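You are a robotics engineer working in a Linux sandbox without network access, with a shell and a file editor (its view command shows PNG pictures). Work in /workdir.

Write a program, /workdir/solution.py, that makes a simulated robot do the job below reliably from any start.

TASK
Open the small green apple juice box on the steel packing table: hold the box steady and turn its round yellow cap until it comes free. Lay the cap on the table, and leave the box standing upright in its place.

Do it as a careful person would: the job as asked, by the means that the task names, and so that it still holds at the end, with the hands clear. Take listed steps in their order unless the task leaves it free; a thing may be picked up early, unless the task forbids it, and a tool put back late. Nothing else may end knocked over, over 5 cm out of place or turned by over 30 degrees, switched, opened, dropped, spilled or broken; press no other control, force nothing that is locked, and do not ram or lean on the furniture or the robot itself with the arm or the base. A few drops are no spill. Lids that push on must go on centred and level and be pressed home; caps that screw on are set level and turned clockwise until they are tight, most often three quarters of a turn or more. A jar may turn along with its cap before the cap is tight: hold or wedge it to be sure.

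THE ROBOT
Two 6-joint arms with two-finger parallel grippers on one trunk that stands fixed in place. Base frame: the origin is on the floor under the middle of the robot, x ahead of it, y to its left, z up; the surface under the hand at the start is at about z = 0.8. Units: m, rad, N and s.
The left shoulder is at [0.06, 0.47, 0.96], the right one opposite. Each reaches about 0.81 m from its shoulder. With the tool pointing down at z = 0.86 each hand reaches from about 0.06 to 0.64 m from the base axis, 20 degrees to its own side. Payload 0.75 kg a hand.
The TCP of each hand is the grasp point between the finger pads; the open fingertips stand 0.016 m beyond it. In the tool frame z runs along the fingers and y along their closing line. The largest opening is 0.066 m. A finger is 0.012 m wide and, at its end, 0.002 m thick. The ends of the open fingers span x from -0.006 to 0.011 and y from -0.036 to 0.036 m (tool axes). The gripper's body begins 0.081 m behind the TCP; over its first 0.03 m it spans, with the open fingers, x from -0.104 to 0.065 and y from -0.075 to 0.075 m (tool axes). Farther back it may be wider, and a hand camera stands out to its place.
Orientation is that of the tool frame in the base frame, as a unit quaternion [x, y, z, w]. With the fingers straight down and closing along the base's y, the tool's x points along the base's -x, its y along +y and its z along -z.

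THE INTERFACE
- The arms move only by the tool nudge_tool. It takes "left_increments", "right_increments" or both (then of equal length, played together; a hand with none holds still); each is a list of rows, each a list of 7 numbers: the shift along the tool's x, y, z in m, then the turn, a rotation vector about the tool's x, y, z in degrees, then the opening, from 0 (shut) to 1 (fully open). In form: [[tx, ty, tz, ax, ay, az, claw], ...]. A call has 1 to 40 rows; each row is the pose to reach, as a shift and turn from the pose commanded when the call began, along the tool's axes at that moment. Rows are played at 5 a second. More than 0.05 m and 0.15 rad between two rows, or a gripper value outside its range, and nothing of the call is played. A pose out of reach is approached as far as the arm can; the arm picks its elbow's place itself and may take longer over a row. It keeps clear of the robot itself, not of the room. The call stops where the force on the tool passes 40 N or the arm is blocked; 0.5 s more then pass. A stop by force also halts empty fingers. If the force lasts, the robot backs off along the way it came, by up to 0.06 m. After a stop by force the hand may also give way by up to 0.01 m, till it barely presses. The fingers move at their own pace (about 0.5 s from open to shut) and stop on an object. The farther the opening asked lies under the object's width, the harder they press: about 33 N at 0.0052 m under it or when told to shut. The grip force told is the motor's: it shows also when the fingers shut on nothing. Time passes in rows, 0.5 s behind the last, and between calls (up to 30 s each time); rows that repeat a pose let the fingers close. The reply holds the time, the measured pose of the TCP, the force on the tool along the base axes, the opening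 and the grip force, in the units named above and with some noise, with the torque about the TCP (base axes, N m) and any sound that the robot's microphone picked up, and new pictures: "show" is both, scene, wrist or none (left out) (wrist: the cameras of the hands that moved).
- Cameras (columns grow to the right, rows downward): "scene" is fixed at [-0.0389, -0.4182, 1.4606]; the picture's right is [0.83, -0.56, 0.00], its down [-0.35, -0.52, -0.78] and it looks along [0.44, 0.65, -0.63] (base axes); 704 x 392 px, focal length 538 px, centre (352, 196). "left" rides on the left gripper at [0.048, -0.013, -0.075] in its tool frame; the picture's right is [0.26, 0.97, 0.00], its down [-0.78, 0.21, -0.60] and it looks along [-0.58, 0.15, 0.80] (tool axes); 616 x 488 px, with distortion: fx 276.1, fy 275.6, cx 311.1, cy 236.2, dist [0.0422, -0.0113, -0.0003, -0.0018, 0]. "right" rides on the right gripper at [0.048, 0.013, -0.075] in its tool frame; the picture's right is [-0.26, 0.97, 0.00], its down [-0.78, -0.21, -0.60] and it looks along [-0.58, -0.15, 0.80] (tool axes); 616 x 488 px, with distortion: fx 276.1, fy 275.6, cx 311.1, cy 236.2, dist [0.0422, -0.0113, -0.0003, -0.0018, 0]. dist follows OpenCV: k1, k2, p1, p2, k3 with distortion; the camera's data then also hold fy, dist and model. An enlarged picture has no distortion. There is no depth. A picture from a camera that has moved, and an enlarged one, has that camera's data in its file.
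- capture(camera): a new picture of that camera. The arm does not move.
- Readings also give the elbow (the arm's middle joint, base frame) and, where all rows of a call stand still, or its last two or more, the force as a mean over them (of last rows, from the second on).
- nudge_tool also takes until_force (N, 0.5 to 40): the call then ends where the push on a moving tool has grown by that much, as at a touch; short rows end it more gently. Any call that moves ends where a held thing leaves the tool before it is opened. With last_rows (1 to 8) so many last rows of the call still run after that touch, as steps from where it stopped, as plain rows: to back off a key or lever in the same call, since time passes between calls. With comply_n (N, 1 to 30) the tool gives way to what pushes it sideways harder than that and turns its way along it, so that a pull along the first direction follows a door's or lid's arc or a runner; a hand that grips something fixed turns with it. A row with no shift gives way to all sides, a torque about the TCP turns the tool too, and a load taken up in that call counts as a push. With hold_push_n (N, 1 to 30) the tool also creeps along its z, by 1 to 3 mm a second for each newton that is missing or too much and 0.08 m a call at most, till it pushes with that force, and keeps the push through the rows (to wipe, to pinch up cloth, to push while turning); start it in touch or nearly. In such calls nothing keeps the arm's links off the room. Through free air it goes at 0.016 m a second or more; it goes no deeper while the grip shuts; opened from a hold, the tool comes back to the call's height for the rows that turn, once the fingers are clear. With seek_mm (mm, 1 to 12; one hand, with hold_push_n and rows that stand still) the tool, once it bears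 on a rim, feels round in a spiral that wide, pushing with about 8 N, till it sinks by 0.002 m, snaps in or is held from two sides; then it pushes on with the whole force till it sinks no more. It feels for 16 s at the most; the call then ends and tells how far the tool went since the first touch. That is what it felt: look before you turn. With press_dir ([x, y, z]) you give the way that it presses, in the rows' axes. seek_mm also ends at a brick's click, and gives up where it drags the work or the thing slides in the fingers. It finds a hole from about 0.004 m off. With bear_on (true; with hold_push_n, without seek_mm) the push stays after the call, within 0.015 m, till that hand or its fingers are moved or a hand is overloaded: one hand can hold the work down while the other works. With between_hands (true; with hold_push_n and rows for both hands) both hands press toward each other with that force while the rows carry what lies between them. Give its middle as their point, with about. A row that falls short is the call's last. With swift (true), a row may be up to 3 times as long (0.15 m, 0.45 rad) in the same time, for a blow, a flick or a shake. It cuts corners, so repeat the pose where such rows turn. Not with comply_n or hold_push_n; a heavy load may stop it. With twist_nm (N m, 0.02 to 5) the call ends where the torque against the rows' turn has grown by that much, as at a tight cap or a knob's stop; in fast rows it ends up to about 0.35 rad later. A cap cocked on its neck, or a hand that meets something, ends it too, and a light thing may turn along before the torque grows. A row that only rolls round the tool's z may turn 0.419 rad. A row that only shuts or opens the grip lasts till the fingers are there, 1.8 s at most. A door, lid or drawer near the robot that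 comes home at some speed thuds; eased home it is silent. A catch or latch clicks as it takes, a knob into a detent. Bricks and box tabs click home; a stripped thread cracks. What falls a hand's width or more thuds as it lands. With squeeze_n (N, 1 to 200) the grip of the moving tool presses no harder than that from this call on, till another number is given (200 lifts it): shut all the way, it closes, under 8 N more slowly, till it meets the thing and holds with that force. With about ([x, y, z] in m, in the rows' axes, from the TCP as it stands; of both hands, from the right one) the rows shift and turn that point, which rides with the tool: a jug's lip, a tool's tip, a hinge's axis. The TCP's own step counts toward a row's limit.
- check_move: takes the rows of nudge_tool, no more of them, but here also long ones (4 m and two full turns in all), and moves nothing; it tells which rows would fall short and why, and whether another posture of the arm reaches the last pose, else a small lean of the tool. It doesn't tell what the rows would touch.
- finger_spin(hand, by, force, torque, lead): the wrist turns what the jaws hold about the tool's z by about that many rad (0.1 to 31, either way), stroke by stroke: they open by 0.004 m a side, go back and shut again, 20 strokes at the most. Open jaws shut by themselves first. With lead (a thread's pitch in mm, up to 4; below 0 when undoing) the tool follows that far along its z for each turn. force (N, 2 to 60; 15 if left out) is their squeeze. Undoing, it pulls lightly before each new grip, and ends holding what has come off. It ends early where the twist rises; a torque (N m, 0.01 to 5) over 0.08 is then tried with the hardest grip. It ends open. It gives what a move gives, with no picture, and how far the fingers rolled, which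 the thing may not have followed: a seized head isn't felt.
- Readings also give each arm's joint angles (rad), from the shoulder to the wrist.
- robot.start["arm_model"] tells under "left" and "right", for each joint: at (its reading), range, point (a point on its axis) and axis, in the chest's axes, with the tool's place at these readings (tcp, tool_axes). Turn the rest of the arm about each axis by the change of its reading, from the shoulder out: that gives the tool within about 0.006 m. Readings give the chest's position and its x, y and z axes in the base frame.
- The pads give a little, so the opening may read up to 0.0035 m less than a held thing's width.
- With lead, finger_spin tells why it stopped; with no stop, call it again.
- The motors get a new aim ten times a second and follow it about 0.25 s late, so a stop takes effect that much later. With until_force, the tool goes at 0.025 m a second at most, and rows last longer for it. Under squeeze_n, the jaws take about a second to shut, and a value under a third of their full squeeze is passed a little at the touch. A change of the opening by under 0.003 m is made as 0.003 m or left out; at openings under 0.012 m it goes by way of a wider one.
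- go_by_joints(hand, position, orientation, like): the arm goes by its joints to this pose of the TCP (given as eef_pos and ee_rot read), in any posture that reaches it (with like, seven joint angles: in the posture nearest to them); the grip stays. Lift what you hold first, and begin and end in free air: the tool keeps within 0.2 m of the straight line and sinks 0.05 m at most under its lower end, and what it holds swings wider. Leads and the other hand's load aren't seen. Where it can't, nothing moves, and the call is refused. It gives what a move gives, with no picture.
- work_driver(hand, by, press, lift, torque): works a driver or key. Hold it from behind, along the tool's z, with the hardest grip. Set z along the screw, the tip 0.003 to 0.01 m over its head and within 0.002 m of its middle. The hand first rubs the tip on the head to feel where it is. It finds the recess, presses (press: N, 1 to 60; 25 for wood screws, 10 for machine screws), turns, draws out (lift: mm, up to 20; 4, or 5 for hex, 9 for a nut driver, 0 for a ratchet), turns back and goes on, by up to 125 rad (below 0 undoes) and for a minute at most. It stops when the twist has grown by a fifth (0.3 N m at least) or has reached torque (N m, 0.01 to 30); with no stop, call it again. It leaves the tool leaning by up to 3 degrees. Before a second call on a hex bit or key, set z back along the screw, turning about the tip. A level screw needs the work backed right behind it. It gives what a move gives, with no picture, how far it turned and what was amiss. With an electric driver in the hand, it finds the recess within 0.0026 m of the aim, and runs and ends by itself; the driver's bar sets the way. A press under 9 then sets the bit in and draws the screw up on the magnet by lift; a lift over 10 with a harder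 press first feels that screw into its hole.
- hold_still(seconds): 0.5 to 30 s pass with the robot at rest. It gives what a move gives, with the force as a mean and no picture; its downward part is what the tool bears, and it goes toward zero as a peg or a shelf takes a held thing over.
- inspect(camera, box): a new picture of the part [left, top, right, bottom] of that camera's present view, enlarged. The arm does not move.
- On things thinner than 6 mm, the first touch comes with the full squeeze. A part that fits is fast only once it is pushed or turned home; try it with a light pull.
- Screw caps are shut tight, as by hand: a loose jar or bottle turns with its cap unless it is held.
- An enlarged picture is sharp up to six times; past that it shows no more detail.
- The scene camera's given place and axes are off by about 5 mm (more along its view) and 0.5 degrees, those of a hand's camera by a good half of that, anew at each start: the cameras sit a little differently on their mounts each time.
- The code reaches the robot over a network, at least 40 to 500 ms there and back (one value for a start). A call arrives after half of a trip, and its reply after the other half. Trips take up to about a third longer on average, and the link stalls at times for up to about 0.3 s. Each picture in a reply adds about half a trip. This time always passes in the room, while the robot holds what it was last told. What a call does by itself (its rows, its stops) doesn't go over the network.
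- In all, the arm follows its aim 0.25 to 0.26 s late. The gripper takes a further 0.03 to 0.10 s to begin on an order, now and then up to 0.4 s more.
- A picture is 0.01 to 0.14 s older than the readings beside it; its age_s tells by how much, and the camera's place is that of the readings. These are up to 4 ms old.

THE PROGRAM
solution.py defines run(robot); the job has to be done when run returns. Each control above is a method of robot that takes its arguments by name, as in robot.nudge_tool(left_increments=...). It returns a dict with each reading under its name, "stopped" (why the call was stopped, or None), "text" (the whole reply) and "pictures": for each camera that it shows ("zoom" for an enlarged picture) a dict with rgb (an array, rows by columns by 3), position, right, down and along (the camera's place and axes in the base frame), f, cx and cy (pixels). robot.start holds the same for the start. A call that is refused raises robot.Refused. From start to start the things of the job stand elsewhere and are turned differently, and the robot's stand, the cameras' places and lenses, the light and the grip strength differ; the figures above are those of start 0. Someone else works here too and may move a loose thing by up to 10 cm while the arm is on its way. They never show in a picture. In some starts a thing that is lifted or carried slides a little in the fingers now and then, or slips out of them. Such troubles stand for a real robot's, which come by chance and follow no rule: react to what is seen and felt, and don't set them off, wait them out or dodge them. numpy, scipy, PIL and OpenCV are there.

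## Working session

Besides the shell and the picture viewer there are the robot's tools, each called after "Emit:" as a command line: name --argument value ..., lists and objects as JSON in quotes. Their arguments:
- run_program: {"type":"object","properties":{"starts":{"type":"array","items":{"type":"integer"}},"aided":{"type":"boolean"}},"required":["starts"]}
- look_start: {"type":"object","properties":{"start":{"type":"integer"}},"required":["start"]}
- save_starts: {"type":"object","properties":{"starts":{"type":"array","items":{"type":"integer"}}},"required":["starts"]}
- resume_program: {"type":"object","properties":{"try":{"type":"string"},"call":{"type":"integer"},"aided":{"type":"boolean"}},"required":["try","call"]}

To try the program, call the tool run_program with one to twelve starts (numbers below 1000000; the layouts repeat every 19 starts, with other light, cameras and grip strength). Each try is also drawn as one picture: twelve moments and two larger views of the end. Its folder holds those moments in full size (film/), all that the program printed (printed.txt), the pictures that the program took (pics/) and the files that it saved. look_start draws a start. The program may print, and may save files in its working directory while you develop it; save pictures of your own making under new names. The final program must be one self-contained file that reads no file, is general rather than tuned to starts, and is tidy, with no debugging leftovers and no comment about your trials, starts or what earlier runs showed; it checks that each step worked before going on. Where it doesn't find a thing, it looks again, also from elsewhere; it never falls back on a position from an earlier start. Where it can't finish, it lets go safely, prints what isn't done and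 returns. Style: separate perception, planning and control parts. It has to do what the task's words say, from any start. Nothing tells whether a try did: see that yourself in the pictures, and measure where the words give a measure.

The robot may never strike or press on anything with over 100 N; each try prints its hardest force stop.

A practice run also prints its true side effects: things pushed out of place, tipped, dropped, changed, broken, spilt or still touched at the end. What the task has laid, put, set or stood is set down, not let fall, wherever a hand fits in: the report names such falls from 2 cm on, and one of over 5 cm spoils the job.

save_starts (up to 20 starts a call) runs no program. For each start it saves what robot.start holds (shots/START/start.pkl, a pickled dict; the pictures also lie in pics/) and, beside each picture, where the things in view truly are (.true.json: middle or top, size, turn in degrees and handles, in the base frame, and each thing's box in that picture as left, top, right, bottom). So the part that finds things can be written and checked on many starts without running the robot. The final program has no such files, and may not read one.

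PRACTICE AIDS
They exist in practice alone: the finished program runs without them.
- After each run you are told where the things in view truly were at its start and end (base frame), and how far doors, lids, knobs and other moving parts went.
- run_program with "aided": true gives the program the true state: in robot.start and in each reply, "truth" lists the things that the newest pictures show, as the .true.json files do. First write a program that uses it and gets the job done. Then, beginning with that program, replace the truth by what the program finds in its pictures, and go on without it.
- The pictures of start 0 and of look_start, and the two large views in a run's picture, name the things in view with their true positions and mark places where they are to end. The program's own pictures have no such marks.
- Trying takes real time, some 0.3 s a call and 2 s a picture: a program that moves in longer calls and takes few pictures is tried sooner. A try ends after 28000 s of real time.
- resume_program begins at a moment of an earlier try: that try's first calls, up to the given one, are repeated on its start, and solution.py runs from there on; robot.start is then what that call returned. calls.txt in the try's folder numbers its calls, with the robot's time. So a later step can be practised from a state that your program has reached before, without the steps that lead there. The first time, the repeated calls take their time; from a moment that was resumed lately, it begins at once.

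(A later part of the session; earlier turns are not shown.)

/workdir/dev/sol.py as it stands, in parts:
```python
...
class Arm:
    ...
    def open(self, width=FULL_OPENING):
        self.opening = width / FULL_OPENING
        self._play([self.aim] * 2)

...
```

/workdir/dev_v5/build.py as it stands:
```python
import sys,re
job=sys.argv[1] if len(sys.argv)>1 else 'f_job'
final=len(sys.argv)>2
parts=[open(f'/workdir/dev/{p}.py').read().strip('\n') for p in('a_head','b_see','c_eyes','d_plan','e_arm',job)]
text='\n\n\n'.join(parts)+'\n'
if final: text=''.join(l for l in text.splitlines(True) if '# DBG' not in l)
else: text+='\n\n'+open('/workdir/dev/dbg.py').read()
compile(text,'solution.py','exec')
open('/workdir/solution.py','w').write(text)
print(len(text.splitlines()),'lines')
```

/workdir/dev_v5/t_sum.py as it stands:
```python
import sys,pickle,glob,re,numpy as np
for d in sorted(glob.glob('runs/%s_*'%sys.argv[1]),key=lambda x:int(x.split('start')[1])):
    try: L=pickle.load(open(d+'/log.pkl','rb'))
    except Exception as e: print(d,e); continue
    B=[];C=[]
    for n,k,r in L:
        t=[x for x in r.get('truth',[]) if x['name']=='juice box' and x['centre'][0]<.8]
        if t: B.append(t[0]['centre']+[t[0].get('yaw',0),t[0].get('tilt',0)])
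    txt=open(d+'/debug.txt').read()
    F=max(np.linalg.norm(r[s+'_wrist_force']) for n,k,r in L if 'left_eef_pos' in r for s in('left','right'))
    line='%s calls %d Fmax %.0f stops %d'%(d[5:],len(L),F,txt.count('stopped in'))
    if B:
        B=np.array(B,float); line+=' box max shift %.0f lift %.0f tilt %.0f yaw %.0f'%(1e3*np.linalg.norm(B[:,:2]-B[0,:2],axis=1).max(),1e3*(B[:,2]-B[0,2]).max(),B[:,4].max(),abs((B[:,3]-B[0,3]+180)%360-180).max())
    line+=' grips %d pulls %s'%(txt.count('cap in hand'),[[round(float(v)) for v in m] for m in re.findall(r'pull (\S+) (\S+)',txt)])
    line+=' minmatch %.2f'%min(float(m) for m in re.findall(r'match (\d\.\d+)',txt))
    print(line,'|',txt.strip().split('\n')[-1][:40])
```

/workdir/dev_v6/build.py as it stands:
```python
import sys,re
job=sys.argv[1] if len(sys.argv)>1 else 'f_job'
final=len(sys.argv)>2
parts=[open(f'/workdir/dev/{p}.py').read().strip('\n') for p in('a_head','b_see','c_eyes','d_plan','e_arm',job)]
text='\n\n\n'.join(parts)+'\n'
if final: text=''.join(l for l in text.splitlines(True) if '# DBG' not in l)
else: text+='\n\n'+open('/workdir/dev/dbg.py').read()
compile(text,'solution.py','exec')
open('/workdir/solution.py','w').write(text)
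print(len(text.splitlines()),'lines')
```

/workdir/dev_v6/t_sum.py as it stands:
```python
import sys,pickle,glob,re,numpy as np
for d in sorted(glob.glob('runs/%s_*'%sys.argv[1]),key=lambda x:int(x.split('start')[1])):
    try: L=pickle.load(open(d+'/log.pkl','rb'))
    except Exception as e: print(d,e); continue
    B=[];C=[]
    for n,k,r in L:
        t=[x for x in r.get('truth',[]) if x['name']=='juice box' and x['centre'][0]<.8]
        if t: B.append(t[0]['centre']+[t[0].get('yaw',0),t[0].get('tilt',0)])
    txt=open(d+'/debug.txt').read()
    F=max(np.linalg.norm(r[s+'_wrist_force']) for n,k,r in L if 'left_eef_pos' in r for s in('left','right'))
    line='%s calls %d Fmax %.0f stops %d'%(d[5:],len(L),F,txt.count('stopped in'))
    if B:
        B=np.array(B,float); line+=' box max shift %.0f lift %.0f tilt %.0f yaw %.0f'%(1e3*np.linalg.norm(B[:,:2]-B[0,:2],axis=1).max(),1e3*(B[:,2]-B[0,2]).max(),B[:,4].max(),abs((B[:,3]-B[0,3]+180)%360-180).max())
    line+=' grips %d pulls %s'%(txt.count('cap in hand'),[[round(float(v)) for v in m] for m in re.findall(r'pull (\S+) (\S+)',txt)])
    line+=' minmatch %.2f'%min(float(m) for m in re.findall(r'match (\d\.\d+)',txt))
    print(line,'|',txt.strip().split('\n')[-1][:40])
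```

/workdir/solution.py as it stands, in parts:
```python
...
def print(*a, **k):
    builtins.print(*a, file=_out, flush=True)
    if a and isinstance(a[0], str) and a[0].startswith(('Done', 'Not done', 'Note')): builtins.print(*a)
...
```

Emit:
run_program --starts '[710013,720007,720026,720045,720003,720004]' --aided true

```text
start 710013: the program ran to its end; ended at 113 s after 95 calls; force stops 0; side effects: none; picture: runs/057_start710013/film.png
truly, at the start (base frame, m): juice box middle [0.453, 0.08, 0.859], turned -12.0 degrees; lid middle [0.453, 0.08, 0.916], turned -12.0 degrees; tare key middle [0.517, 0.22, 0.841], slid to -0.0 (shut 0.0, open 0.002); marker pen middle [0.472, 0.3, 0.809], turned -90.0 degrees; rubber stamp middle [0.51, 0.12, 0.839], turned -90.0 degrees; void slip middle [0.51, -0.12, 0.8], its own corners [[0.468, -0.06, 0.8], [0.477, -0.185, 0.8], [0.552, -0.18, 0.8], [0.543, -0.055, 0.8]], 100% lying open; packing slip middle [0.52, 0.02, 0.8], turned -90.0 degrees; label roll middle [0.58, -0.1, 0.838], turned -90.0 degrees; parcel scale middle [0.638, 0.3, 0.826], turned -90.0 degrees; print key middle [0.677, 0.005, 0.89], slid to -0.0 (shut 0.0, open 0.002); nut bag middle [0.6, -0.28, 0.815]; label printer middle [0.727, 0.04, 0.844], turned -90.0 degrees; ink pad middle [0.715, -0.135, 0.808], turned -90.0 degrees; printer lid middle [0.763, 0.04, 0.903], turned to -0.0 degrees (shut 0.0, open 100.0); long parcel carton right flap middle [0.397, 0.661, 1.049], turned to 0.0 degrees (shut 90.0, open -10.0)
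truly, at the end (base frame, m): juice box middle [0.452, 0.079, 0.859], turned -12.0 degrees; lid middle [0.353, 0.26, 0.805], turned -8.0 degrees; tare key middle [0.517, 0.22, 0.841], slid to -0.0 (shut 0.0, open 0.002); marker pen middle [0.472, 0.3, 0.809], turned -90.0 degrees; rubber stamp middle [0.51, 0.12, 0.839], turned -90.0 degrees; void slip middle [0.51, -0.12, 0.8], its own corners [[0.468, -0.06, 0.8], [0.477, -0.185, 0.8], [0.552, -0.18, 0.8], [0.543, -0.055, 0.8]], 100% lying open; packing slip middle [0.52, 0.02, 0.8], turned -90.0 degrees; label roll middle [0.58, -0.1, 0.838], turned -90.0 degrees; parcel scale middle [0.638, 0.3, 0.826], turned -90.0 degrees; print key middle [0.677, 0.005, 0.89], slid to -0.0 (shut 0.0, open 0.002); nut bag middle [0.6, -0.28, 0.815]; ink pad middle [0.715, -0.135, 0.808], turned -90.0 degrees; label printer middle [0.727, 0.04, 0.844], turned -90.0 degrees; printer lid middle [0.763, 0.04, 0.903], turned to -0.0 degrees (shut 0.0, open 100.0); long parcel carton right flap middle [0.397, 0.661, 1.049], turned to 0.0 degrees (shut 90.0, open -10.0)
truly, parts that move: tare key slides from 0 (shut) to 2 (open) mm: -0 at the start, -0 to -0 on the way, -0 at the end; print key slides from 0 (shut) to 2 (open) mm: -0 at the start, -0 to -0 on the way, -0 at the end; printer lid turns from 0 (shut) to 100 (open) degrees: -0 at the start, -0 to -0 on the way, -0 at the end; long parcel carton right flap turns from 90 (shut) to -10 (open) degrees: 0 at the start, 0 to 0 on the way, 0 at the end
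Done: the box stands open in its place and its cap lies on the table.

start 720007: the program ran to its end; ended at 110 s after 96 calls; force stops 0; side effects: none; picture: runs/057_start720007/film.png
truly, at the start (base frame, m): juice box middle [0.453, 0.08, 0.859], turned -12.0 degrees; lid middle [0.453, 0.08, 0.916], turned -12.0 degrees; tare key middle [0.517, 0.22, 0.841], slid to -0.0 (shut 0.0, open 0.002); rubber stamp middle [0.51, 0.12, 0.839], turned -90.0 degrees; marker pen middle [0.472, 0.3, 0.809], turned -90.0 degrees; void slip middle [0.51, -0.12, 0.8], its own corners [[0.468, -0.06, 0.8], [0.477, -0.185, 0.8], [0.552, -0.18, 0.8], [0.543, -0.055, 0.8]], 100% lying open; packing slip middle [0.52, 0.02, 0.8], turned -90.0 degrees; label roll middle [0.58, -0.1, 0.838], turned -90.0 degrees; print key middle [0.677, 0.005, 0.89], slid to -0.0 (shut 0.0, open 0.002); parcel scale middle [0.638, 0.3, 0.826], turned -90.0 degrees
truly, at the end (base frame, m): juice box middle [0.456, 0.077, 0.859], turned -14.0 degrees; lid middle [0.349, 0.253, 0.805], turned -12.0 degrees; tare key middle [0.517, 0.22, 0.841], slid to -0.0 (shut 0.0, open 0.002); rubber stamp middle [0.51, 0.12, 0.839], turned -90.0 degrees; void slip middle [0.51, -0.12, 0.8], its own corners [[0.468, -0.06, 0.8], [0.477, -0.185, 0.8], [0.552, -0.18, 0.8], [0.543, -0.055, 0.8]], 100% lying open; marker pen middle [0.472, 0.3, 0.809], turned -90.0 degrees; packing slip middle [0.52, 0.02, 0.8], turned -90.0 degrees; label roll middle [0.58, -0.1, 0.838], turned -90.0 degrees; print key middle [0.677, 0.005, 0.89], slid to -0.0 (shut 0.0, open 0.002); parcel scale middle [0.638, 0.3, 0.826], turned -90.0 degrees
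truly, parts that move: tare key slides from 0 (shut) to 2 (open) mm: -0 at the start, -0 to -0 on the way, -0 at the end; print key slides from 0 (shut) to 2 (open) mm: -0 at the start, -0 to -0 on the way, -0 at the end; printer lid turns from 0 (shut) to 100 (open) degrees: -0 at the start, -0 to -0 on the way, -0 at the end; long parcel carton right flap turns from 90 (shut) to -10 (open) degrees: 0 at the start, 0 to 0 on the way, 0 at the end
Done: the box stands open in its place and its cap lies on the table.

start 720026: the program ran to its end; ended at 129 s after 89 calls; force stops 0; side effects: none; picture: runs/057_start720026/film.png
truly, at the start (base frame, m): juice box middle [0.453, 0.08, 0.859], turned -12.0 degrees; lid middle [0.453, 0.08, 0.916], turned -12.0 degrees; void slip middle [0.51, -0.12, 0.8], its own corners [[0.468, -0.06, 0.8], [0.477, -0.185, 0.8], [0.552, -0.18, 0.8], [0.543, -0.055, 0.8]], 100% lying open; tare key middle [0.517, 0.22, 0.841], slid to -0.0 (shut 0.0, open 0.002); packing slip middle [0.52, 0.02, 0.8], turned -90.0 degrees; rubber stamp middle [0.51, 0.12, 0.839], turned -90.0 degrees; label roll middle [0.58, -0.1, 0.838], turned -90.0 degrees; marker pen middle [0.472, 0.3, 0.809], turned -90.0 degrees; print key middle [0.677, 0.005, 0.89], slid to -0.0 (shut 0.0, open 0.002); nut bag middle [0.6, -0.28, 0.815]; parcel scale middle [0.638, 0.3, 0.826], turned -90.0 degrees; ink pad middle [0.715, -0.135, 0.808], turned -90.0 degrees; label printer middle [0.727, 0.04, 0.844], turned -90.0 degrees; printer lid middle [0.763, 0.04, 0.903], turned to -0.0 degrees (shut 0.0, open 100.0)
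truly, at the end (base frame, m): juice box middle [0.451, 0.081, 0.859], turned -13.0 degrees; lid middle [0.347, 0.25, 0.805], turned 2.0 degrees; void slip middle [0.51, -0.12, 0.8], its own corners [[0.468, -0.06, 0.8], [0.477, -0.185, 0.8], [0.552, -0.18, 0.8], [0.543, -0.055, 0.8]], 100% lying open; packing slip middle [0.52, 0.02, 0.8], turned -90.0 degrees; tare key middle [0.517, 0.22, 0.841], slid to -0.0 (shut 0.0, open 0.002); label roll middle [0.58, -0.1, 0.838], turned -90.0 degrees; rubber stamp middle [0.51, 0.12, 0.839], turned -90.0 degrees; marker pen middle [0.472, 0.3, 0.809], turned -90.0 degrees; print key middle [0.677, 0.005, 0.89], slid to -0.0 (shut 0.0, open 0.002); nut bag middle [0.6, -0.28, 0.815]; parcel scale middle [0.638, 0.3, 0.826], turned -90.0 degrees; ink pad middle [0.715, -0.135, 0.808], turned -90.0 degrees; label printer middle [0.727, 0.04, 0.844], turned -90.0 degrees; printer lid middle [0.763, 0.04, 0.903], turned to -0.0 degrees (shut 0.0, open 100.0)
truly, parts that move: tare key slides from 0 (shut) to 2 (open) mm: -0 at the start, -0 to -0 on the way, -0 at the end; print key slides from 0 (shut) to 2 (open) mm: -0 at the start, -0 to -0 on the way, -0 at the end; printer lid turns from 0 (shut) to 100 (open) degrees: -0 at the start, -0 to -0 on the way, -0 at the end; long parcel carton right flap turns from 90 (shut) to -10 (open) degrees: 0 at the start, 0 to 0 on the way, 0 at the end
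Done: the box stands open in its place and its cap lies on the table.

start 720045: the program ran to its end; ended at 110 s after 87 calls; force stops 0; side effects: none; picture: runs/057_start720045/film.png
truly, at the start (base frame, m): juice box middle [0.453, 0.08, 0.859], turned -12.0 degrees; lid middle [0.453, 0.08, 0.916], turned -12.0 degrees; void slip middle [0.51, -0.12, 0.8], its own corners [[0.468, -0.06, 0.8], [0.477, -0.185, 0.8], [0.552, -0.18, 0.8], [0.543, -0.055, 0.8]], 100% lying open; label roll middle [0.58, -0.1, 0.838], turned -90.0 degrees; packing slip middle [0.52, 0.02, 0.8], turned -90.0 degrees; tare key middle [0.517, 0.22, 0.841], slid to -0.0 (shut 0.0, open 0.002); rubber stamp middle [0.51, 0.12, 0.839], turned -90.0 degrees; marker pen middle [0.472, 0.3, 0.809], turned -90.0 degrees; print key middle [0.677, 0.005, 0.89], slid to -0.0 (shut 0.0, open 0.002); nut bag middle [0.6, -0.28, 0.815]; ink pad middle [0.715, -0.135, 0.808], turned -90.0 degrees; label printer middle [0.727, 0.04, 0.844], turned -90.0 degrees; parcel scale middle [0.638, 0.3, 0.826], turned -90.0 degrees
truly, at the end (base frame, m): juice box middle [0.454, 0.08, 0.859], turned -13.0 degrees; void slip middle [0.51, -0.12, 0.8], its own corners [[0.468, -0.06, 0.8], [0.477, -0.185, 0.8], [0.552, -0.18, 0.8], [0.543, -0.055, 0.8]], 100% lying open; lid middle [0.349, 0.245, 0.805], turned 2.0 degrees; label roll middle [0.58, -0.1, 0.838], turned -90.0 degrees; packing slip middle [0.52, 0.02, 0.8], turned -90.0 degrees; tare key middle [0.517, 0.22, 0.841], slid to -0.0 (shut 0.0, open 0.002); rubber stamp middle [0.51, 0.12, 0.839], turned -90.0 degrees; marker pen middle [0.472, 0.3, 0.809], turned -90.0 degrees; print key middle [0.677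, 0.005, 0.89], slid to -0.0 (shut 0.0, open 0.002); nut bag middle [0.6, -0.28, 0.815]; ink pad middle [0.715, -0.135, 0.808], turned -90.0 degrees; label printer middle [0.727, 0.04, 0.844], turned -90.0 degrees; parcel scale middle [0.638, 0.3, 0.826], turned -90.0 degrees
truly, parts that move: tare key slides from 0 (shut) to 2 (open) mm: -0 at the start, -0 to -0 on the way, -0 at the end; print key slides from 0 (shut) to 2 (open) mm: -0 at the start, -0 to -0 on the way, -0 at the end; printer lid turns from 0 (shut) to 100 (open) degrees: -0 at the start, -0 to -0 on the way, -0 at the end; long parcel carton right flap turns from 90 (shut) to -10 (open) degrees: 0 at the start, 0 to 0 on the way, 0 at the end
Done: the box stands open in its place and its cap lies on the table.

start 720003: the program ran to its end; ended at 113 s after 90 calls; force stops 0; side effects: none; picture: runs/057_start720003/film.png
truly, at the start (base frame, m): juice box middle [0.432, 0.06, 0.859], turned -106.0 degrees; lid middle [0.432, 0.06, 0.916], turned -106.0 degrees; tare key middle [0.517, 0.22, 0.841], slid to -0.0 (shut 0.0, open 0.002); marker pen middle [0.472, 0.3, 0.809], turned -90.0 degrees; void slip middle [0.51, -0.12, 0.8], its own corners [[0.468, -0.06, 0.8], [0.477, -0.185, 0.8], [0.552, -0.18, 0.8], [0.543, -0.055, 0.8]], 100% lying open; label roll middle [0.58, -0.1, 0.838], turned -90.0 degrees; rubber stamp middle [0.51, 0.12, 0.839], turned -90.0 degrees; packing slip middle [0.52, 0.02, 0.8], turned -90.0 degrees; parcel scale middle [0.638, 0.3, 0.826], turned -90.0 degrees; nut bag middle [0.6, -0.28, 0.815]; print key middle [0.677, 0.005, 0.89], slid to -0.0 (shut 0.0, open 0.002); ink pad middle [0.715, -0.135, 0.808], turned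 -90.0 degrees
truly, at the end (base frame, m): juice box middle [0.435, 0.059, 0.859], turned -102.0 degrees; lid middle [0.39, 0.233, 0.805], turned -97.0 degrees; tare key middle [0.517, 0.22, 0.841], slid to -0.0 (shut 0.0, open 0.002); void slip middle [0.51, -0.12, 0.8], its own corners [[0.468, -0.06, 0.8], [0.477, -0.185, 0.8], [0.552, -0.18, 0.8], [0.543, -0.055, 0.8]], 100% lying open; marker pen middle [0.472, 0.3, 0.809], turned -90.0 degrees; label roll middle [0.58, -0.1, 0.838], turned -90.0 degrees; rubber stamp middle [0.51, 0.12, 0.839], turned -90.0 degrees; packing slip middle [0.52, 0.02, 0.8], turned -90.0 degrees; parcel scale middle [0.638, 0.3, 0.826], turned -90.0 degrees; nut bag middle [0.6, -0.28, 0.815]; print key middle [0.677, 0.005, 0.89], slid to -0.0 (shut 0.0, open 0.002); ink pad middle [0.715, -0.135, 0.808], turned -90.0 degrees
truly, parts that move: tare key slides from 0 (shut) to 2 (open) mm: -0 at the start, -0 to -0 on the way, -0 at the end; print key slides from 0 (shut) to 2 (open) mm: -0 at the start, -0 to -0 on the way, -0 at the end; printer lid turns from 0 (shut) to 100 (open) degrees: -0 at the start, -0 to -0 on the way, -0 at the end; long parcel carton right flap turns from 90 (shut) to -10 (open) degrees: 0 at the start, 0 to 0 on the way, 0 at the end
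Done: the box stands open in its place and its cap lies on the table.

start 720004: the program ran to its end; ended at 108 s after 88 calls; force stops 0; side effects: none; picture: runs/057_start720004/film.png
truly, at the start (base frame, m): juice box middle [0.39, -0.03, 0.859], turned -54.0 degrees; lid middle [0.39, -0.03, 0.916], turned -54.0 degrees; rubber stamp middle [0.51, 0.17, 0.839], turned -90.0 degrees; tare key middle [0.517, 0.27, 0.841], slid to -0.0 (shut 0.0, open 0.002); packing slip middle [0.52, 0.07, 0.8], turned -90.0 degrees; marker pen middle [0.472, 0.35, 0.809], turned -90.0 degrees; void slip middle [0.51, -0.07, 0.8], its own corners [[0.468, -0.01, 0.8], [0.477, -0.135, 0.8], [0.552, -0.13, 0.8], [0.543, -0.005, 0.8]], 100% lying open; label roll middle [0.58, -0.05, 0.838], turned -90.0 degrees; print key middle [0.677, 0.055, 0.89], slid to -0.0 (shut 0.0, open 0.002); nut bag middle [0.6, -0.23, 0.815]; label printer middle [0.727, 0.09, 0.844], turned -90.0 degrees; parcel scale middle [0.638, 0.35, 0.826], turned -90.0 degrees
truly, at the end (base frame, m): juice box middle [0.387, -0.031, 0.859], turned -56.0 degrees; rubber stamp middle [0.51, 0.17, 0.839], turned -90.0 degrees; lid middle [0.351, -0.223, 0.805], turned 157.0 degrees; tare key middle [0.517, 0.27, 0.841], slid to -0.0 (shut 0.0, open 0.002); packing slip middle [0.52, 0.07, 0.8], turned -90.0 degrees; marker pen middle [0.472, 0.35, 0.809], turned -90.0 degrees; void slip middle [0.51, -0.07, 0.8], its own corners [[0.468, -0.01, 0.8], [0.477, -0.135, 0.8], [0.552, -0.13, 0.8], [0.543, -0.005, 0.8]], 100% lying open; label roll middle [0.58, -0.05, 0.838], turned -90.0 degrees; print key middle [0.677, 0.055, 0.89], slid to -0.0 (shut 0.0, open 0.002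); nut bag middle [0.6, -0.23, 0.815]; label printer middle [0.727, 0.09, 0.844], turned -90.0 degrees; parcel scale middle [0.638, 0.35, 0.826], turned -90.0 degrees
truly, parts that move: tare key slides from 0 (shut) to 2 (open) mm: -0 at the start, -0 to -0 on the way, -0 at the end; print key slides from 0 (shut) to 2 (open) mm: -0 at the start, -0 to -0 on the way, -0 at the end; printer lid turns from 0 (shut) to 100 (open) degrees: -0 at the start, -0 to -0 on the way, -0 at the end; tape gun roller turns from 0 (shut) to 360 (open) degrees: 0 at the start, 0 to 0 on the way, 0 at the end; tape gun roll turns from 0 (shut) to 360 (open) degrees: -0 at the start, -0 to -0 on the way, -0 at the end
Done: the box stands open in its place and its cap lies on the table.
```

```bash
cd /workdir; python3 dev/t_sum.py 057; grep -h 'shift mm' runs/057_*/debug.txt | sed 's/.*shift mm/shift/' | tr '\n' ' '; echo; cat > /tmp/dist.py <<'E'
import pickle,glob,numpy as np
for d in sorted(glob.glob('/workdir/runs/057_*')):
    T=open(d+'/debug.txt').read()
    print(d[-12:], [l.split('hand')[1].strip() for l in T.split('\n') if l.startswith(('cap in hand','box in hand'))])
E
python3 /tmp/dist.py; python3 dev/build.py f_job final; cp solution.py dev/sol.py; diff solution.py dev/final_v2.py; md5sum solution.py
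```

```text
057_start710013 calls 96 Fmax 29 stops 0 box max shift 29 lift 0 tilt 1 yaw 0 grips 3 pulls [[9, 0], [19, 0], [33, 0]] minmatch 0.90 | Done: the box stands open in its place a
057_start720003 calls 91 Fmax 24 stops 0 box max shift 49 lift 0 tilt 2 yaw 4 grips 3 pulls [[11, 0], [19, 0], [35, 0]] minmatch 0.87 | Done: the box stands open in its place a
057_start720004 calls 89 Fmax 23 stops 0 box max shift 51 lift 1 tilt 2 yaw 3 grips 3 pulls [[9, 0], [18, 0], [31, 0]] minmatch 0.85 | Done: the box stands open in its place a
057_start720007 calls 97 Fmax 34 stops 0 box max shift 24 lift 1 tilt 1 yaw 3 grips 3 pulls [[9, 0], [25, 0], [28, 0]] minmatch 0.80 | Done: the box stands open in its place a
057_start720026 calls 90 Fmax 28 stops 0 box max shift 52 lift 0 tilt 1 yaw 2 grips 3 pulls [[11, 0], [18, 0], [37, 0]] minmatch 0.89 | Done: the box stands open in its place a
057_start720045 calls 88 Fmax 34 stops 0 box max shift 29 lift 1 tilt 3 yaw 2 grips 3 pulls [[11, 0], [22, 0], [32, 0]] minmatch 0.92 | Done: the box stands open in its place a
shift 25.0 shift 50.0 shift 50.0 shift 25.0 shift 50.0 shift 25.0 
_start710013 ['[-2.6  0.3  3.7]', '[ 0.5  0.7 13.5]', '[ 1.2  0.9 14.1]', '[ 0.2  0.1 13.8]']
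_start720003 ['[-1.4  1.   4.8]', '[ 1.4 -0.9 12.3]', '[ 1.5 -0.6 12.7]', '[ 0.4 -0.4 12.5]']
_start720004 ['[-2.6  0.6  4.7]', '[ 1.7  0.4 12.5]', '[ 1.9 -0.  12.7]', '[ 1.3 -0.  13.3]']
_start720007 ['[-1.8  1.5  5.4]', '[-1.9 -0.3 16.5]', '[-0.   0.8 14.9]', '[-0.2 -0.2 14.4]']
_start720026 ['[-0.9 -1.6  4.6]', '[ 1.3  0.8 14.6]', '[ 2.4  0.7 13.7]', '[ 1.2 -0.1 14.5]']
_start720045 ['[-2.3 -1.   5.2]', '[ 0.6  0.5 14.2]', '[ 1.4 -0.7 12.2]', '[ 0.7 -0.2 13.3]']
1335 lines
619c619
< SPARE_REACH = 0.036  # A nearly straight arm is hard to place finely.
---
> SPARE_REACH = 0.024  # A nearly straight arm is hard to place finely.
4680497affcb79527ef23167322e8c72  solution.py
```

Emit:
run_program --starts '[830000,830001,830002,830003,830004,830005,830006,830007,830008,830009]'

```text
start 830000: the program ran to its end; ended at 131 s after 92 calls; force stops 0; side effects: none; picture: runs/058_start830000/film.png
truly, at the start (base frame, m): juice box middle [0.35, 0.116, 0.859], turned -170.0 degrees; lid middle [0.35, 0.116, 0.916], turned -170.0 degrees; rubber stamp middle [0.51, 0.12, 0.839], turned -90.0 degrees; packing slip middle [0.52, 0.02, 0.8], turned -90.0 degrees; void slip middle [0.51, -0.12, 0.8], its own corners [[0.468, -0.06, 0.8], [0.477, -0.185, 0.8], [0.552, -0.18, 0.8], [0.543, -0.055, 0.8]], 100% lying open; label roll middle [0.58, -0.1, 0.838], turned -90.0 degrees; tare key middle [0.517, 0.22, 0.841], slid to -0.0 (shut 0.0, open 0.002); marker pen middle [0.472, 0.3, 0.809], turned -90.0 degrees; print key middle [0.677, 0.005, 0.89], slid to -0.0 (shut 0.0, open 0.002)
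truly, at the end (base frame, m): juice box middle [0.353, 0.119, 0.859], turned -171.0 degrees; packing slip middle [0.52, 0.02, 0.8], turned -90.0 degrees; rubber stamp middle [0.51, 0.12, 0.839], turned -90.0 degrees; void slip middle [0.51, -0.12, 0.8], its own corners [[0.468, -0.06, 0.8], [0.477, -0.185, 0.8], [0.552, -0.18, 0.8], [0.543, -0.055, 0.8]], 100% lying open; lid middle [0.35, 0.264, 0.805], turned 176.0 degrees; label roll middle [0.58, -0.1, 0.838], turned -90.0 degrees; tare key middle [0.517, 0.22, 0.841], slid to -0.0 (shut 0.0, open 0.002); print key middle [0.677, 0.005, 0.89], slid to -0.0 (shut 0.0, open 0.002); marker pen middle [0.472, 0.3, 0.809], turned -90.0 degrees
truly, parts that move: tare key slides from 0 (shut) to 2 (open) mm: -0 at the start, -0 to -0 on the way, -0 at the end; print key slides from 0 (shut) to 2 (open) mm: -0 at the start, -0 to -0 on the way, -0 at the end; printer lid turns from 0 (shut) to 100 (open) degrees: -0 at the start, -0 to -0 on the way, -0 at the end; long parcel carton right flap turns from 90 (shut) to -10 (open) degrees: 0 at the start, 0 to 0 on the way, 0 at the end
Done: the box stands open in its place and its cap lies on the table.

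start 830001: the program ran to its end; ended at 112 s after 89 calls; force stops 0; side effects: none; picture: runs/058_start830001/film.png
truly, at the start (base frame, m): juice box middle [0.398, 0.092, 0.859], turned -99.0 degrees; lid middle [0.398, 0.092, 0.916], turned -99.0 degrees; void slip middle [0.51, -0.12, 0.8], its own corners [[0.468, -0.06, 0.8], [0.477, -0.185, 0.8], [0.552, -0.18, 0.8], [0.543, -0.055, 0.8]], 100% lying open; label roll middle [0.58, -0.1, 0.838], turned -90.0 degrees; packing slip middle [0.52, 0.02, 0.8], turned -90.0 degrees; rubber stamp middle [0.51, 0.12, 0.839], turned -90.0 degrees; tare key middle [0.517, 0.22, 0.841], slid to -0.0 (shut 0.0, open 0.002); print key middle [0.677, 0.005, 0.89], slid to -0.0 (shut 0.0, open 0.002); nut bag middle [0.6, -0.28, 0.815]; marker pen middle [0.472, 0.3, 0.809], turned -90.0 degrees; ink pad middle [0.715, -0.135, 0.808], turned -90.0 degrees; label printer middle [0.727, 0.04, 0.844], turned -90.0 degrees
truly, at the end (base frame, m): juice box middle [0.395, 0.097, 0.859], turned -93.0 degrees; void slip middle [0.51, -0.12, 0.8], its own corners [[0.468, -0.06, 0.8], [0.477, -0.185, 0.8], [0.552, -0.18, 0.8], [0.543, -0.055, 0.8]], 100% lying open; label roll middle [0.58, -0.1, 0.838], turned -90.0 degrees; packing slip middle [0.52, 0.02, 0.8], turned -90.0 degrees; rubber stamp middle [0.51, 0.12, 0.839], turned -90.0 degrees; lid middle [0.347, 0.239, 0.805], turned -79.0 degrees; print key middle [0.677, 0.005, 0.89], slid to -0.0 (shut 0.0, open 0.002); nut bag middle [0.6, -0.28, 0.815]; tare key middle [0.517, 0.22, 0.841], slid to -0.0 (shut 0.0, open 0.002); marker pen middle [0.472, 0.3, 0.809], turned -90.0 degrees; ink pad middle [0.715, -0.135, 0.808],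 turned -90.0 degrees; label printer middle [0.727, 0.04, 0.844], turned -90.0 degrees
truly, parts that move: tare key slides from 0 (shut) to 2 (open) mm: -0 at the start, -0 to -0 on the way, -0 at the end; print key slides from 0 (shut) to 2 (open) mm: -0 at the start, -0 to -0 on the way, -0 at the end; printer lid turns from 0 (shut) to 100 (open) degrees: -0 at the start, -0 to -0 on the way, -0 at the end; long parcel carton right flap turns from 90 (shut) to -10 (open) degrees: 0 at the start, 0 to 0 on the way, 0 at the end
Done: the box stands open in its place and its cap lies on the table.

start 830002: the program ran to its end; ended at 115 s after 86 calls; force stops 0; side effects: none; picture: runs/058_start830002/film.png
truly, at the start (base frame, m): juice box middle [0.24, 0.132, 0.859], turned 85.0 degrees; lid middle [0.24, 0.132, 0.916], turned 85.0 degrees; void slip middle [0.51, -0.07, 0.8], its own corners [[0.468, -0.01, 0.8], [0.477, -0.135, 0.8], [0.552, -0.13, 0.8], [0.543, -0.005, 0.8]], 100% lying open; packing slip middle [0.52, 0.07, 0.8], turned -90.0 degrees; rubber stamp middle [0.51, 0.17, 0.839], turned -90.0 degrees; label roll middle [0.58, -0.05, 0.838], turned -90.0 degrees; marker pen middle [0.472, 0.35, 0.809], turned -90.0 degrees; long parcel carton right flap middle [0.397, 0.711, 1.049], turned to 0.0 degrees (shut 90.0, open -10.0); tare key middle [0.517, 0.27, 0.841], slid to -0.0 (shut 0.0, open 0.002); print key middle [0.677, 0.055, 0.89], slid to -0.0 (shut 0.0, open 0.002); nut bag middle [0.6, -0.23, 0.815]
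truly, at the end (base frame, m): juice box middle [0.243, 0.136, 0.859], turned 92.0 degrees; lid middle [0.309, 0.272, 0.805], turned 76.0 degrees; void slip middle [0.51, -0.07, 0.8], its own corners [[0.468, -0.01, 0.8], [0.477, -0.135, 0.8], [0.552, -0.13, 0.8], [0.543, -0.005, 0.8]], 100% lying open; packing slip middle [0.52, 0.07, 0.8], turned -90.0 degrees; rubber stamp middle [0.51, 0.17, 0.839], turned -90.0 degrees; label roll middle [0.58, -0.05, 0.838], turned -90.0 degrees; marker pen middle [0.472, 0.35, 0.809], turned -90.0 degrees; tare key middle [0.517, 0.27, 0.841], slid to -0.0 (shut 0.0, open 0.002); print key middle [0.677, 0.055, 0.89], slid to -0.0 (shut 0.0, open 0.002); nut bag middle [0.6, -0.23, 0.815]
truly, parts that move: long parcel carton right flap turns from 90 (shut) to -10 (open) degrees: 0 at the start, 0 to 0 on the way, 0 at the end; tare key slides from 0 (shut) to 2 (open) mm: -0 at the start, -0 to -0 on the way, -0 at the end; print key slides from 0 (shut) to 2 (open) mm: -0 at the start, -0 to -0 on the way, -0 at the end; long parcel carton front flap turns from 90 (shut) to -10 (open) degrees: -10 at the start, -10 to -10 on the way, -10 at the end
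Done: the box stands open in its place and its cap lies on the table.

start 830003: the program ran to its end; ended at 109 s after 92 calls; force stops 0; side effects: none; picture: runs/058_start830003/film.png
truly, at the start (base frame, m): juice box middle [0.382, -0.19, 0.859], turned -42.0 degrees; long parcel carton right flap middle [0.397, 0.611, 1.049], turned to 0.0 degrees (shut 90.0, open -10.0); long parcel carton front flap middle [0.279, 0.69, 1.047], turned to -10.0 degrees (shut 90.0, open -10.0); long parcel carton back flap middle [0.498, 0.708, 1.048], turned to -7.0 degrees (shut 90.0, open -10.0); lid middle [0.382, -0.19, 0.916], turned -42.0 degrees; long parcel carton middle [0.389, 0.699, 0.901], turned -85.0 degrees; long parcel carton left flap middle [0.382, 0.786, 1.049], turned to 1.4 degrees (shut 90.0, open -10.0); marker pen middle [0.472, 0.25, 0.809], turned -90.0 degrees; custard puff case front flap middle [0.702, 0.663, 1.094], turned to 99.0 degrees (shut 90.0, open -10.0); tare key middle [0.517, 0.17, 0.841], slid to -0.0 (shut 0.0, open 0.002); skewed parcel carton right flap middle [0.31, 0.859, 1.049], turned to -0.9 degrees (shut 90.0, open -10.0); nut bag middle [0.6, -0.33, 0.815]; tape gun roll middle [0.575, -0.64, 0.888], turned to -0.0 degrees (shut 0.0, open 360.0); parcel scale middle [0.638, 0.25, 0.826], turned -90.0 degrees; void slip middle [0.51, -0.17, 0.8], its own corners [[0.468, -0.11, 0.8], [0.477, -0.235, 0.8], [0.552, -0.23, 0.8], [0.543, -0.105, 0.8]], 100% lying open; skewed parcel carton back flap middle [0.45, 0.901, 1.044], turned to -23.7 degrees (shut 90.0, open -10.0)
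truly, at the end (base frame, m): juice box middle [0.385, -0.192, 0.859], turned -43.0 degrees; long parcel carton right flap middle [0.397, 0.611, 1.049], turned to 0.0 degrees (shut 90.0, open -10.0); long parcel carton front flap middle [0.279, 0.69, 1.047], turned to -10.0 degrees (shut 90.0, open -10.0); long parcel carton back flap middle [0.498, 0.708, 1.048], turned to -7.0 degrees (shut 90.0, open -10.0); lid middle [0.352, -0.321, 0.805], turned 142.0 degrees; long parcel carton middle [0.389, 0.699, 0.901], turned -85.0 degrees; long parcel carton left flap middle [0.382, 0.786, 1.049], turned to 1.4 degrees (shut 90.0, open -10.0); marker pen middle [0.472, 0.25, 0.809], turned -90.0 degrees; custard puff case front flap middle [0.702, 0.663, 1.094], turned to 99.0 degrees (shut 90.0, open -10.0); tare key middle [0.517, 0.17, 0.841], slid to -0.0 (shut 0.0, open 0.002); skewed parcel carton right flap middle [0.31, 0.859, 1.049], turned to -0.9 degrees (shut 90.0, open -10.0); parcel scale middle [0.638, 0.25, 0.826], turned -90.0 degrees; nut bag middle [0.6, -0.33, 0.815]; tape gun roll middle [0.575, -0.64, 0.888], turned to -0.0 degrees (shut 0.0, open 360.0); void slip middle [0.51, -0.17, 0.8], its own corners [[0.468, -0.11, 0.8], [0.477, -0.235, 0.8], [0.552, -0.23, 0.8], [0.543, -0.105, 0.8]], 100% lying open; skewed parcel carton back flap middle [0.45, 0.901, 1.044], turned to -23.7 degrees (shut 90.0, open -10.0)
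truly, parts that move: long parcel carton right flap turns from 90 (shut) to -10 (open) degrees: 0 at the start, 0 to 0 on the way, 0 at the end; long parcel carton front flap turns from 90 (shut) to -10 (open) degrees: -10 at the start, -10 to -10 on the way, -10 at the end; long parcel carton back flap turns from 90 (shut) to -10 (open) degrees: -7 at the start, -7 to -7 on the way, -7 at the end; long parcel carton left flap turns from 90 (shut) to -10 (open) degrees: 1.4 at the start, 1.4 to 1.4 on the way, 1.4 at the end; custard puff case front flap turns from 90 (shut) to -10 (open) degrees: 99 at the start, 99 to 99 on the way, 99 at the end; tare key slides from 0 (shut) to 2 (open) mm: -0 at the start, -0 to -0 on the way, -0 at the end; skewed parcel carton right flap turns from 90 (shut) to -10 (open) degrees: -0.9 at the start, -0.9 to -0.9 on the way, -0.9 at the end; tape gun roll turns from 0 (shut) to 360 (open) degrees: -0 at the start, -0 to -0 on the way, -0 at the end
Done: the box stands open in its place and its cap lies on the table.

start 830004: the program ran to its end; ended at 141 s after 95 calls; force stops 0; side effects: none; picture: runs/058_start830004/film.png
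truly, at the start (base frame, m): juice box middle [0.241, 0.058, 0.859], turned 73.0 degrees; lid middle [0.241, 0.058, 0.916], turned 73.0 degrees; void slip middle [0.51, -0.07, 0.8], its own corners [[0.468, -0.01, 0.8], [0.477, -0.135, 0.8], [0.552, -0.13, 0.8], [0.543, -0.005, 0.8]], 100% lying open; label roll middle [0.58, -0.05, 0.838], turned -90.0 degrees; packing slip middle [0.52, 0.07, 0.8], turned -90.0 degrees; tare key middle [0.517, 0.27, 0.841], slid to -0.0 (shut 0.0, open 0.002); rubber stamp middle [0.51, 0.17, 0.839], turned -90.0 degrees; marker pen middle [0.472, 0.35, 0.809], turned -90.0 degrees; print key middle [0.677, 0.055, 0.89], slid to -0.0 (shut 0.0, open 0.002); nut bag middle [0.6, -0.23, 0.815]; parcel scale middle [0.638, 0.35, 0.826], turned -90.0 degrees; ink pad middle [0.715, -0.085, 0.808], turned -90.0 degrees; label printer middle [0.727, 0.09, 0.844], turned -90.0 degrees; printer lid middle [0.763, 0.09, 0.903], turned to -0.0 degrees (shut 0.0, open 100.0)
truly, at the end (base frame, m): juice box middle [0.24, 0.063, 0.859], turned 78.0 degrees; void slip middle [0.51, -0.07, 0.8], its own corners [[0.468, -0.01, 0.8], [0.477, -0.135, 0.8], [0.552, -0.13, 0.8], [0.543, -0.005, 0.8]], 100% lying open; label roll middle [0.58, -0.05, 0.838], turned -90.0 degrees; packing slip middle [0.52, 0.07, 0.8], turned -90.0 degrees; lid middle [0.4, 0.199, 0.805], turned 87.0 degrees; rubber stamp middle [0.51, 0.17, 0.839], turned -90.0 degrees; tare key middle [0.517, 0.27, 0.841], slid to -0.0 (shut 0.0, open 0.002); marker pen middle [0.472, 0.35, 0.809], turned -90.0 degrees; print key middle [0.677, 0.055, 0.89], slid to -0.0 (shut 0.0, open 0.002); nut bag middle [0.6, -0.23, 0.815]; ink pad middle [0.715, -0.085, 0.808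], turned -90.0 degrees; parcel scale middle [0.638, 0.35, 0.826], turned -90.0 degrees; label printer middle [0.727, 0.09, 0.844], turned -90.0 degrees; printer lid middle [0.763, 0.09, 0.903], turned to -0.0 degrees (shut 0.0, open 100.0)
truly, parts that move: tare key slides from 0 (shut) to 2 (open) mm: -0 at the start, -0 to -0 on the way, -0 at the end; print key slides from 0 (shut) to 2 (open) mm: -0 at the start, -0 to -0 on the way, -0 at the end; printer lid turns from 0 (shut) to 100 (open) degrees: -0 at the start, -0 to -0 on the way, -0 at the end; long parcel carton right flap turns from 90 (shut) to -10 (open) degrees: 0 at the start, 0 to 0 on the way, 0 at the end
Done: the box stands open in its place and its cap lies on the table.

start 830005: the program ran to its end; ended at 130 s after 97 calls; force stops 0; side effects: none; picture: runs/058_start830005/film.png
truly, at the start (base frame, m): juice box middle [0.371, -0.053, 0.859], turned 110.0 degrees; lid middle [0.371, -0.053, 0.916], turned 110.0 degrees; rubber stamp middle [0.51, 0.17, 0.839], turned -90.0 degrees; packing slip middle [0.52, 0.07, 0.8], turned -90.0 degrees; tare key middle [0.517, 0.27, 0.841], slid to -0.0 (shut 0.0, open 0.002); void slip middle [0.51, -0.07, 0.8], its own corners [[0.468, -0.01, 0.8], [0.477, -0.135, 0.8], [0.552, -0.13, 0.8], [0.543, -0.005, 0.8]], 100% lying open; label roll middle [0.58, -0.05, 0.838], turned -90.0 degrees; marker pen middle [0.472, 0.35, 0.809], turned -90.0 degrees; print key middle [0.677, 0.055, 0.89], slid to -0.0 (shut 0.0, open 0.002); label printer middle [0.727, 0.09, 0.844], turned -90.0 degrees; nut bag middle [0.6, -0.23, 0.815]; printer lid middle [0.763, 0.09, 0.903], turned to -0.0 degrees (shut 0.0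, open 100.0); parcel scale middle [0.638, 0.35, 0.826], turned -90.0 degrees; ink pad middle [0.715, -0.085, 0.808], turned -90.0 degrees
truly, at the end (base frame, m): juice box middle [0.373, -0.057, 0.859], turned 104.0 degrees; rubber stamp middle [0.51, 0.17, 0.839], turned -90.0 degrees; packing slip middle [0.52, 0.07, 0.8], turned -90.0 degrees; tare key middle [0.517, 0.27, 0.841], slid to -0.0 (shut 0.0, open 0.002); lid middle [0.354, -0.214, 0.805], turned -15.0 degrees; void slip middle [0.51, -0.07, 0.8], its own corners [[0.468, -0.01, 0.8], [0.477, -0.135, 0.8], [0.552, -0.13, 0.8], [0.543, -0.005, 0.8]], 100% lying open; label roll middle [0.58, -0.05, 0.838], turned -90.0 degrees; marker pen middle [0.472, 0.35, 0.809], turned -90.0 degrees; label printer middle [0.727, 0.09, 0.844], turned -90.0 degrees; nut bag middle [0.6, -0.23, 0.815]; printer lid middle [0.763, 0.09, 0.903], turned to -0.0 degrees (shut 0.0, open 100.0); parcel scale middle [0.638, 0.35, 0.826], turned -90.0 degrees; ink pad middle [0.715, -0.085, 0.808], turned -90.0 degrees; label roll middle [0.762, 0.09, 0.847], turned -90.0 degrees
truly, parts that move: tare key slides from 0 (shut) to 2 (open) mm: -0 at the start, -0 to -0 on the way, -0 at the end; print key slides from 0 (shut) to 2 (open) mm: -0 at the start, -0 to -0 on the way, -0 at the end; printer lid turns from 0 (shut) to 100 (open) degrees: -0 at the start, -0 to -0 on the way, -0 at the end; sealer arm turns from -22 (shut) to 1 (open) degrees: -22 at the start, -22 to -22 on the way, -22 at the end
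Done: the box stands open in its place and its cap lies on the table.

start 830006: the program ran to its end; ended at 114 s after 90 calls; force stops 0; side effects: none; picture: runs/058_start830006/film.png
truly, at the start (base frame, m): juice box middle [0.424, 0.099, 0.859], turned -36.0 degrees; lid middle [0.424, 0.099, 0.916], turned -36.0 degrees; marker pen middle [0.522, 0.3, 0.809], turned -90.0 degrees; tare key middle [0.567, 0.22, 0.841], slid to -0.0 (shut 0.0, open 0.002); long parcel carton right flap middle [0.447, 0.661, 1.049], turned to 0.0 degrees (shut 90.0, open -10.0); rubber stamp middle [0.56, 0.12, 0.839], turned -90.0 degrees; void slip middle [0.56, -0.12, 0.8], its own corners [[0.518, -0.06, 0.8], [0.527, -0.185, 0.8], [0.602, -0.18, 0.8], [0.593, -0.055, 0.8]], 100% lying open; packing slip middle [0.57, 0.02, 0.8], turned -90.0 degrees; parcel scale middle [0.688, 0.3, 0.826], turned -90.0 degrees; label roll middle [0.63, -0.1, 0.838], turned -90.0 degrees; long parcel carton front flap middle [0.329, 0.74, 1.047], turned to -10.0 degrees (shut 90.0, open -10.0)
truly, at the end (base frame, m): juice box middle [0.427, 0.102, 0.859], turned -35.0 degrees; lid middle [0.389, 0.237, 0.805], turned -7.0 degrees; marker pen middle [0.522, 0.3, 0.809], turned -90.0 degrees; tare key middle [0.567, 0.22, 0.841], slid to -0.0 (shut 0.0, open 0.002); long parcel carton right flap middle [0.447, 0.661, 1.049], turned to 0.0 degrees (shut 90.0, open -10.0); rubber stamp middle [0.56, 0.12, 0.839], turned -90.0 degrees; void slip middle [0.56, -0.12, 0.8], its own corners [[0.518, -0.06, 0.8], [0.527, -0.185, 0.8], [0.602, -0.18, 0.8], [0.593, -0.055, 0.8]], 100% lying open; packing slip middle [0.57, 0.02, 0.8], turned -90.0 degrees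; parcel scale middle [0.688, 0.3, 0.826], turned -90.0 degrees; label roll middle [0.63, -0.1, 0.838], turned -90.0 degrees; long parcel carton front flap middle [0.329, 0.74, 1.047], turned to -10.0 degrees (shut 90.0, open -10.0)
truly, parts that move: tare key slides from 0 (shut) to 2 (open) mm: -0 at the start, -0 to -0 on the way, -0 at the end; long parcel carton right flap turns from 90 (shut) to -10 (open) degrees: 0 at the start, 0 to 0 on the way, 0 at the end; long parcel carton front flap turns from 90 (shut) to -10 (open) degrees: -10 at the start, -10 to -10 on the way, -10 at the end; print key slides from 0 (shut) to 2 (open) mm: -0 at the start, -0 to -0 on the way, -0 at the end; printer lid turns from 0 (shut) to 100 (open) degrees: -0 at the start, -0 to -0 on the way, -0 at the end
Done: the box stands open in its place and its cap lies on the table.

start 830007: the program ran to its end; ended at 114 s after 87 calls; force stops 0; side effects: none; picture: runs/058_start830007/film.png
truly, at the start (base frame, m): juice box middle [0.429, -0.131, 0.859], turned -53.0 degrees; lid middle [0.429, -0.131, 0.916], turned -53.0 degrees; rubber stamp middle [0.51, 0.07, 0.839], turned -90.0 degrees; tare key middle [0.517, 0.17, 0.841], slid to -0.0 (shut 0.0, open 0.002); packing slip middle [0.52, -0.03, 0.8], turned -90.0 degrees; marker pen middle [0.472, 0.25, 0.809], turned -90.0 degrees; void slip middle [0.51, -0.17, 0.8], its own corners [[0.468, -0.11, 0.8], [0.477, -0.235, 0.8], [0.552, -0.23, 0.8], [0.543, -0.105, 0.8]], 100% lying open; label roll middle [0.58, -0.15, 0.838], turned -90.0 degrees; nut bag middle [0.6, -0.33, 0.815]; print key middle [0.677, -0.045, 0.89], slid to -0.0 (shut 0.0, open 0.002)
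truly, at the end (base frame, m): juice box middle [0.433, -0.132, 0.859], turned -56.0 degrees; lid middle [0.353, -0.271, 0.805], turned 150.0 degrees; rubber stamp middle [0.51, 0.07, 0.839], turned -90.0 degrees; tare key middle [0.517, 0.17, 0.841], slid to -0.0 (shut 0.0, open 0.002); packing slip middle [0.52, -0.03, 0.8], turned -90.0 degrees; marker pen middle [0.472, 0.25, 0.809], turned -90.0 degrees; void slip middle [0.51, -0.17, 0.8], its own corners [[0.468, -0.11, 0.8], [0.477, -0.235, 0.8], [0.552, -0.23, 0.8], [0.543, -0.105, 0.8]], 100% lying open; label roll middle [0.58, -0.15, 0.838], turned -90.0 degrees; nut bag middle [0.6, -0.33, 0.815]; print key middle [0.677, -0.045, 0.89], slid to -0.0 (shut 0.0, open 0.002)
truly, parts that move: tare key slides from 0 (shut) to 2 (open) mm: -0 at the start, -0 to -0 on the way, -0 at the end; print key slides from 0 (shut) to 2 (open) mm: -0 at the start, -0 to -0 on the way, -0 at the end; printer lid turns from 0 (shut) to 100 (open) degrees: -0 at the start, -0 to -0 on the way, -0 at the end; sealer arm turns from -22 (shut) to 1 (open) degrees: -22 at the start, -22 to -22 on the way, -22 at the end; tape gun roller turns from 0 (shut) to 360 (open) degrees: 0 at the start, 0 to 0 on the way, 0 at the end; tape gun roll turns from 0 (shut) to 360 (open) degrees: -0 at the start, -0 to -0 on the way, -0 at the end
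Done: the box stands open in its place and its cap lies on the table.

start 830008: the program ran to its end; ended at 104 s after 92 calls; force stops 0; side effects: none; picture: runs/058_start830008/film.png
truly, at the start (base frame, m): juice box middle [0.391, 0.129, 0.859], turned 70.0 degrees; lid middle [0.391, 0.129, 0.916], turned 70.0 degrees; tare key middle [0.517, 0.27, 0.841], slid to -0.0 (shut 0.0, open 0.002); marker pen middle [0.472, 0.35, 0.809], turned -90.0 degrees; rubber stamp middle [0.51, 0.17, 0.839], turned -90.0 degrees; void slip middle [0.51, -0.07, 0.8], its own corners [[0.468, -0.01, 0.8], [0.477, -0.135, 0.8], [0.552, -0.13, 0.8], [0.543, -0.005, 0.8]], 100% lying open; packing slip middle [0.52, 0.07, 0.8], turned -90.0 degrees; label roll middle [0.58, -0.05, 0.838], turned -90.0 degrees; parcel scale middle [0.638, 0.35, 0.826], turned -90.0 degrees; print key middle [0.677, 0.055, 0.89], slid to -0.0 (shut 0.0, open 0.002); nut bag middle [0.6, -0.23, 0.815]
truly, at the end (base frame, m): juice box middle [0.393, 0.133, 0.859], turned 73.0 degrees; tare key middle [0.517, 0.27, 0.841], slid to -0.0 (shut 0.0, open 0.002); lid middle [0.389, 0.275, 0.805], turned 92.0 degrees; marker pen middle [0.472, 0.35, 0.809], turned -90.0 degrees; void slip middle [0.51, -0.07, 0.8], its own corners [[0.468, -0.01, 0.8], [0.477, -0.135, 0.8], [0.552, -0.13, 0.8], [0.543, -0.005, 0.8]], 100% lying open; rubber stamp middle [0.51, 0.17, 0.839], turned -90.0 degrees; packing slip middle [0.52, 0.07, 0.8], turned -90.0 degrees; label roll middle [0.58, -0.05, 0.838], turned -90.0 degrees; parcel scale middle [0.638, 0.35, 0.826], turned -90.0 degrees; print key middle [0.677, 0.055, 0.89], slid to -0.0 (shut 0.0, open 0.002); nut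 bag middle [0.6, -0.23, 0.815]
truly, parts that move: tare key slides from 0 (shut) to 2 (open) mm: -0 at the start, -0 to -0 on the way, -0 at the end; print key slides from 0 (shut) to 2 (open) mm: -0 at the start, -0 to -0 on the way, -0 at the end; long parcel carton right flap turns from 90 (shut) to -10 (open) degrees: 0 at the start, 0 to 0 on the way, 0 at the end; printer lid turns from 0 (shut) to 100 (open) degrees: -0 at the start, -0 to -0 on the way, -0 at the end
Done: the box stands open in its place and its cap lies on the table.

start 830009: the program ran to its end; ended at 124 s after 87 calls; force stops 0; side effects: none; picture: runs/058_start830009/film.png
truly, at the start (base frame, m): juice box middle [0.338, -0.115, 0.859], turned -137.0 degrees; lid middle [0.338, -0.115, 0.916], turned -137.0 degrees; rubber stamp middle [0.51, 0.07, 0.839], turned -90.0 degrees; packing slip middle [0.52, -0.03, 0.8], turned -90.0 degrees; tare key middle [0.517, 0.17, 0.841], slid to -0.0 (shut 0.0, open 0.002); void slip middle [0.51, -0.17, 0.8], its own corners [[0.468, -0.11, 0.8], [0.477, -0.235, 0.8], [0.552, -0.23, 0.8], [0.543, -0.105, 0.8]], 100% lying open; label roll middle [0.58, -0.15, 0.838], turned -90.0 degrees; marker pen middle [0.472, 0.25, 0.809], turned -90.0 degrees; print key middle [0.677, -0.045, 0.89], slid to -0.0 (shut 0.0, open 0.002); nut bag middle [0.6, -0.33, 0.815]
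truly, at the end (base frame, m): juice box middle [0.338, -0.119, 0.859], turned -140.0 degrees; rubber stamp middle [0.51, 0.07, 0.839], turned -90.0 degrees; packing slip middle [0.52, -0.03, 0.8], turned -90.0 degrees; lid middle [0.347, -0.288, 0.805], turned 56.0 degrees; tare key middle [0.517, 0.17, 0.841], slid to -0.0 (shut 0.0, open 0.002); void slip middle [0.51, -0.17, 0.8], its own corners [[0.468, -0.11, 0.8], [0.477, -0.235, 0.8], [0.552, -0.23, 0.8], [0.543, -0.105, 0.8]], 100% lying open; marker pen middle [0.472, 0.25, 0.809], turned -90.0 degrees; label roll middle [0.58, -0.15, 0.838], turned -90.0 degrees; print key middle [0.677, -0.045, 0.89], slid to -0.0 (shut 0.0, open 0.002); nut bag middle [0.6, -0.33, 0.815]
truly, parts that move: tare key slides from 0 (shut) to 2 (open) mm: -0 at the start, -0 to -0 on the way, -0 at the end; print key slides from 0 (shut) to 2 (open) mm: -0 at the start, -0 to -0 on the way, -0 at the end; printer lid turns from 0 (shut) to 100 (open) degrees: -0 at the start, -0 to -0 on the way, -0 at the end; tape gun roller turns from 0 (shut) to 360 (open) degrees: 0 at the start, 0 to 0 on the way, 0 at the end; tape gun roll turns from 0 (shut) to 360 (open) degrees: -0 at the start, -0 to -0 on the way, -0 at the end
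Done: the box stands open in its place and its cap lies on the table.
```

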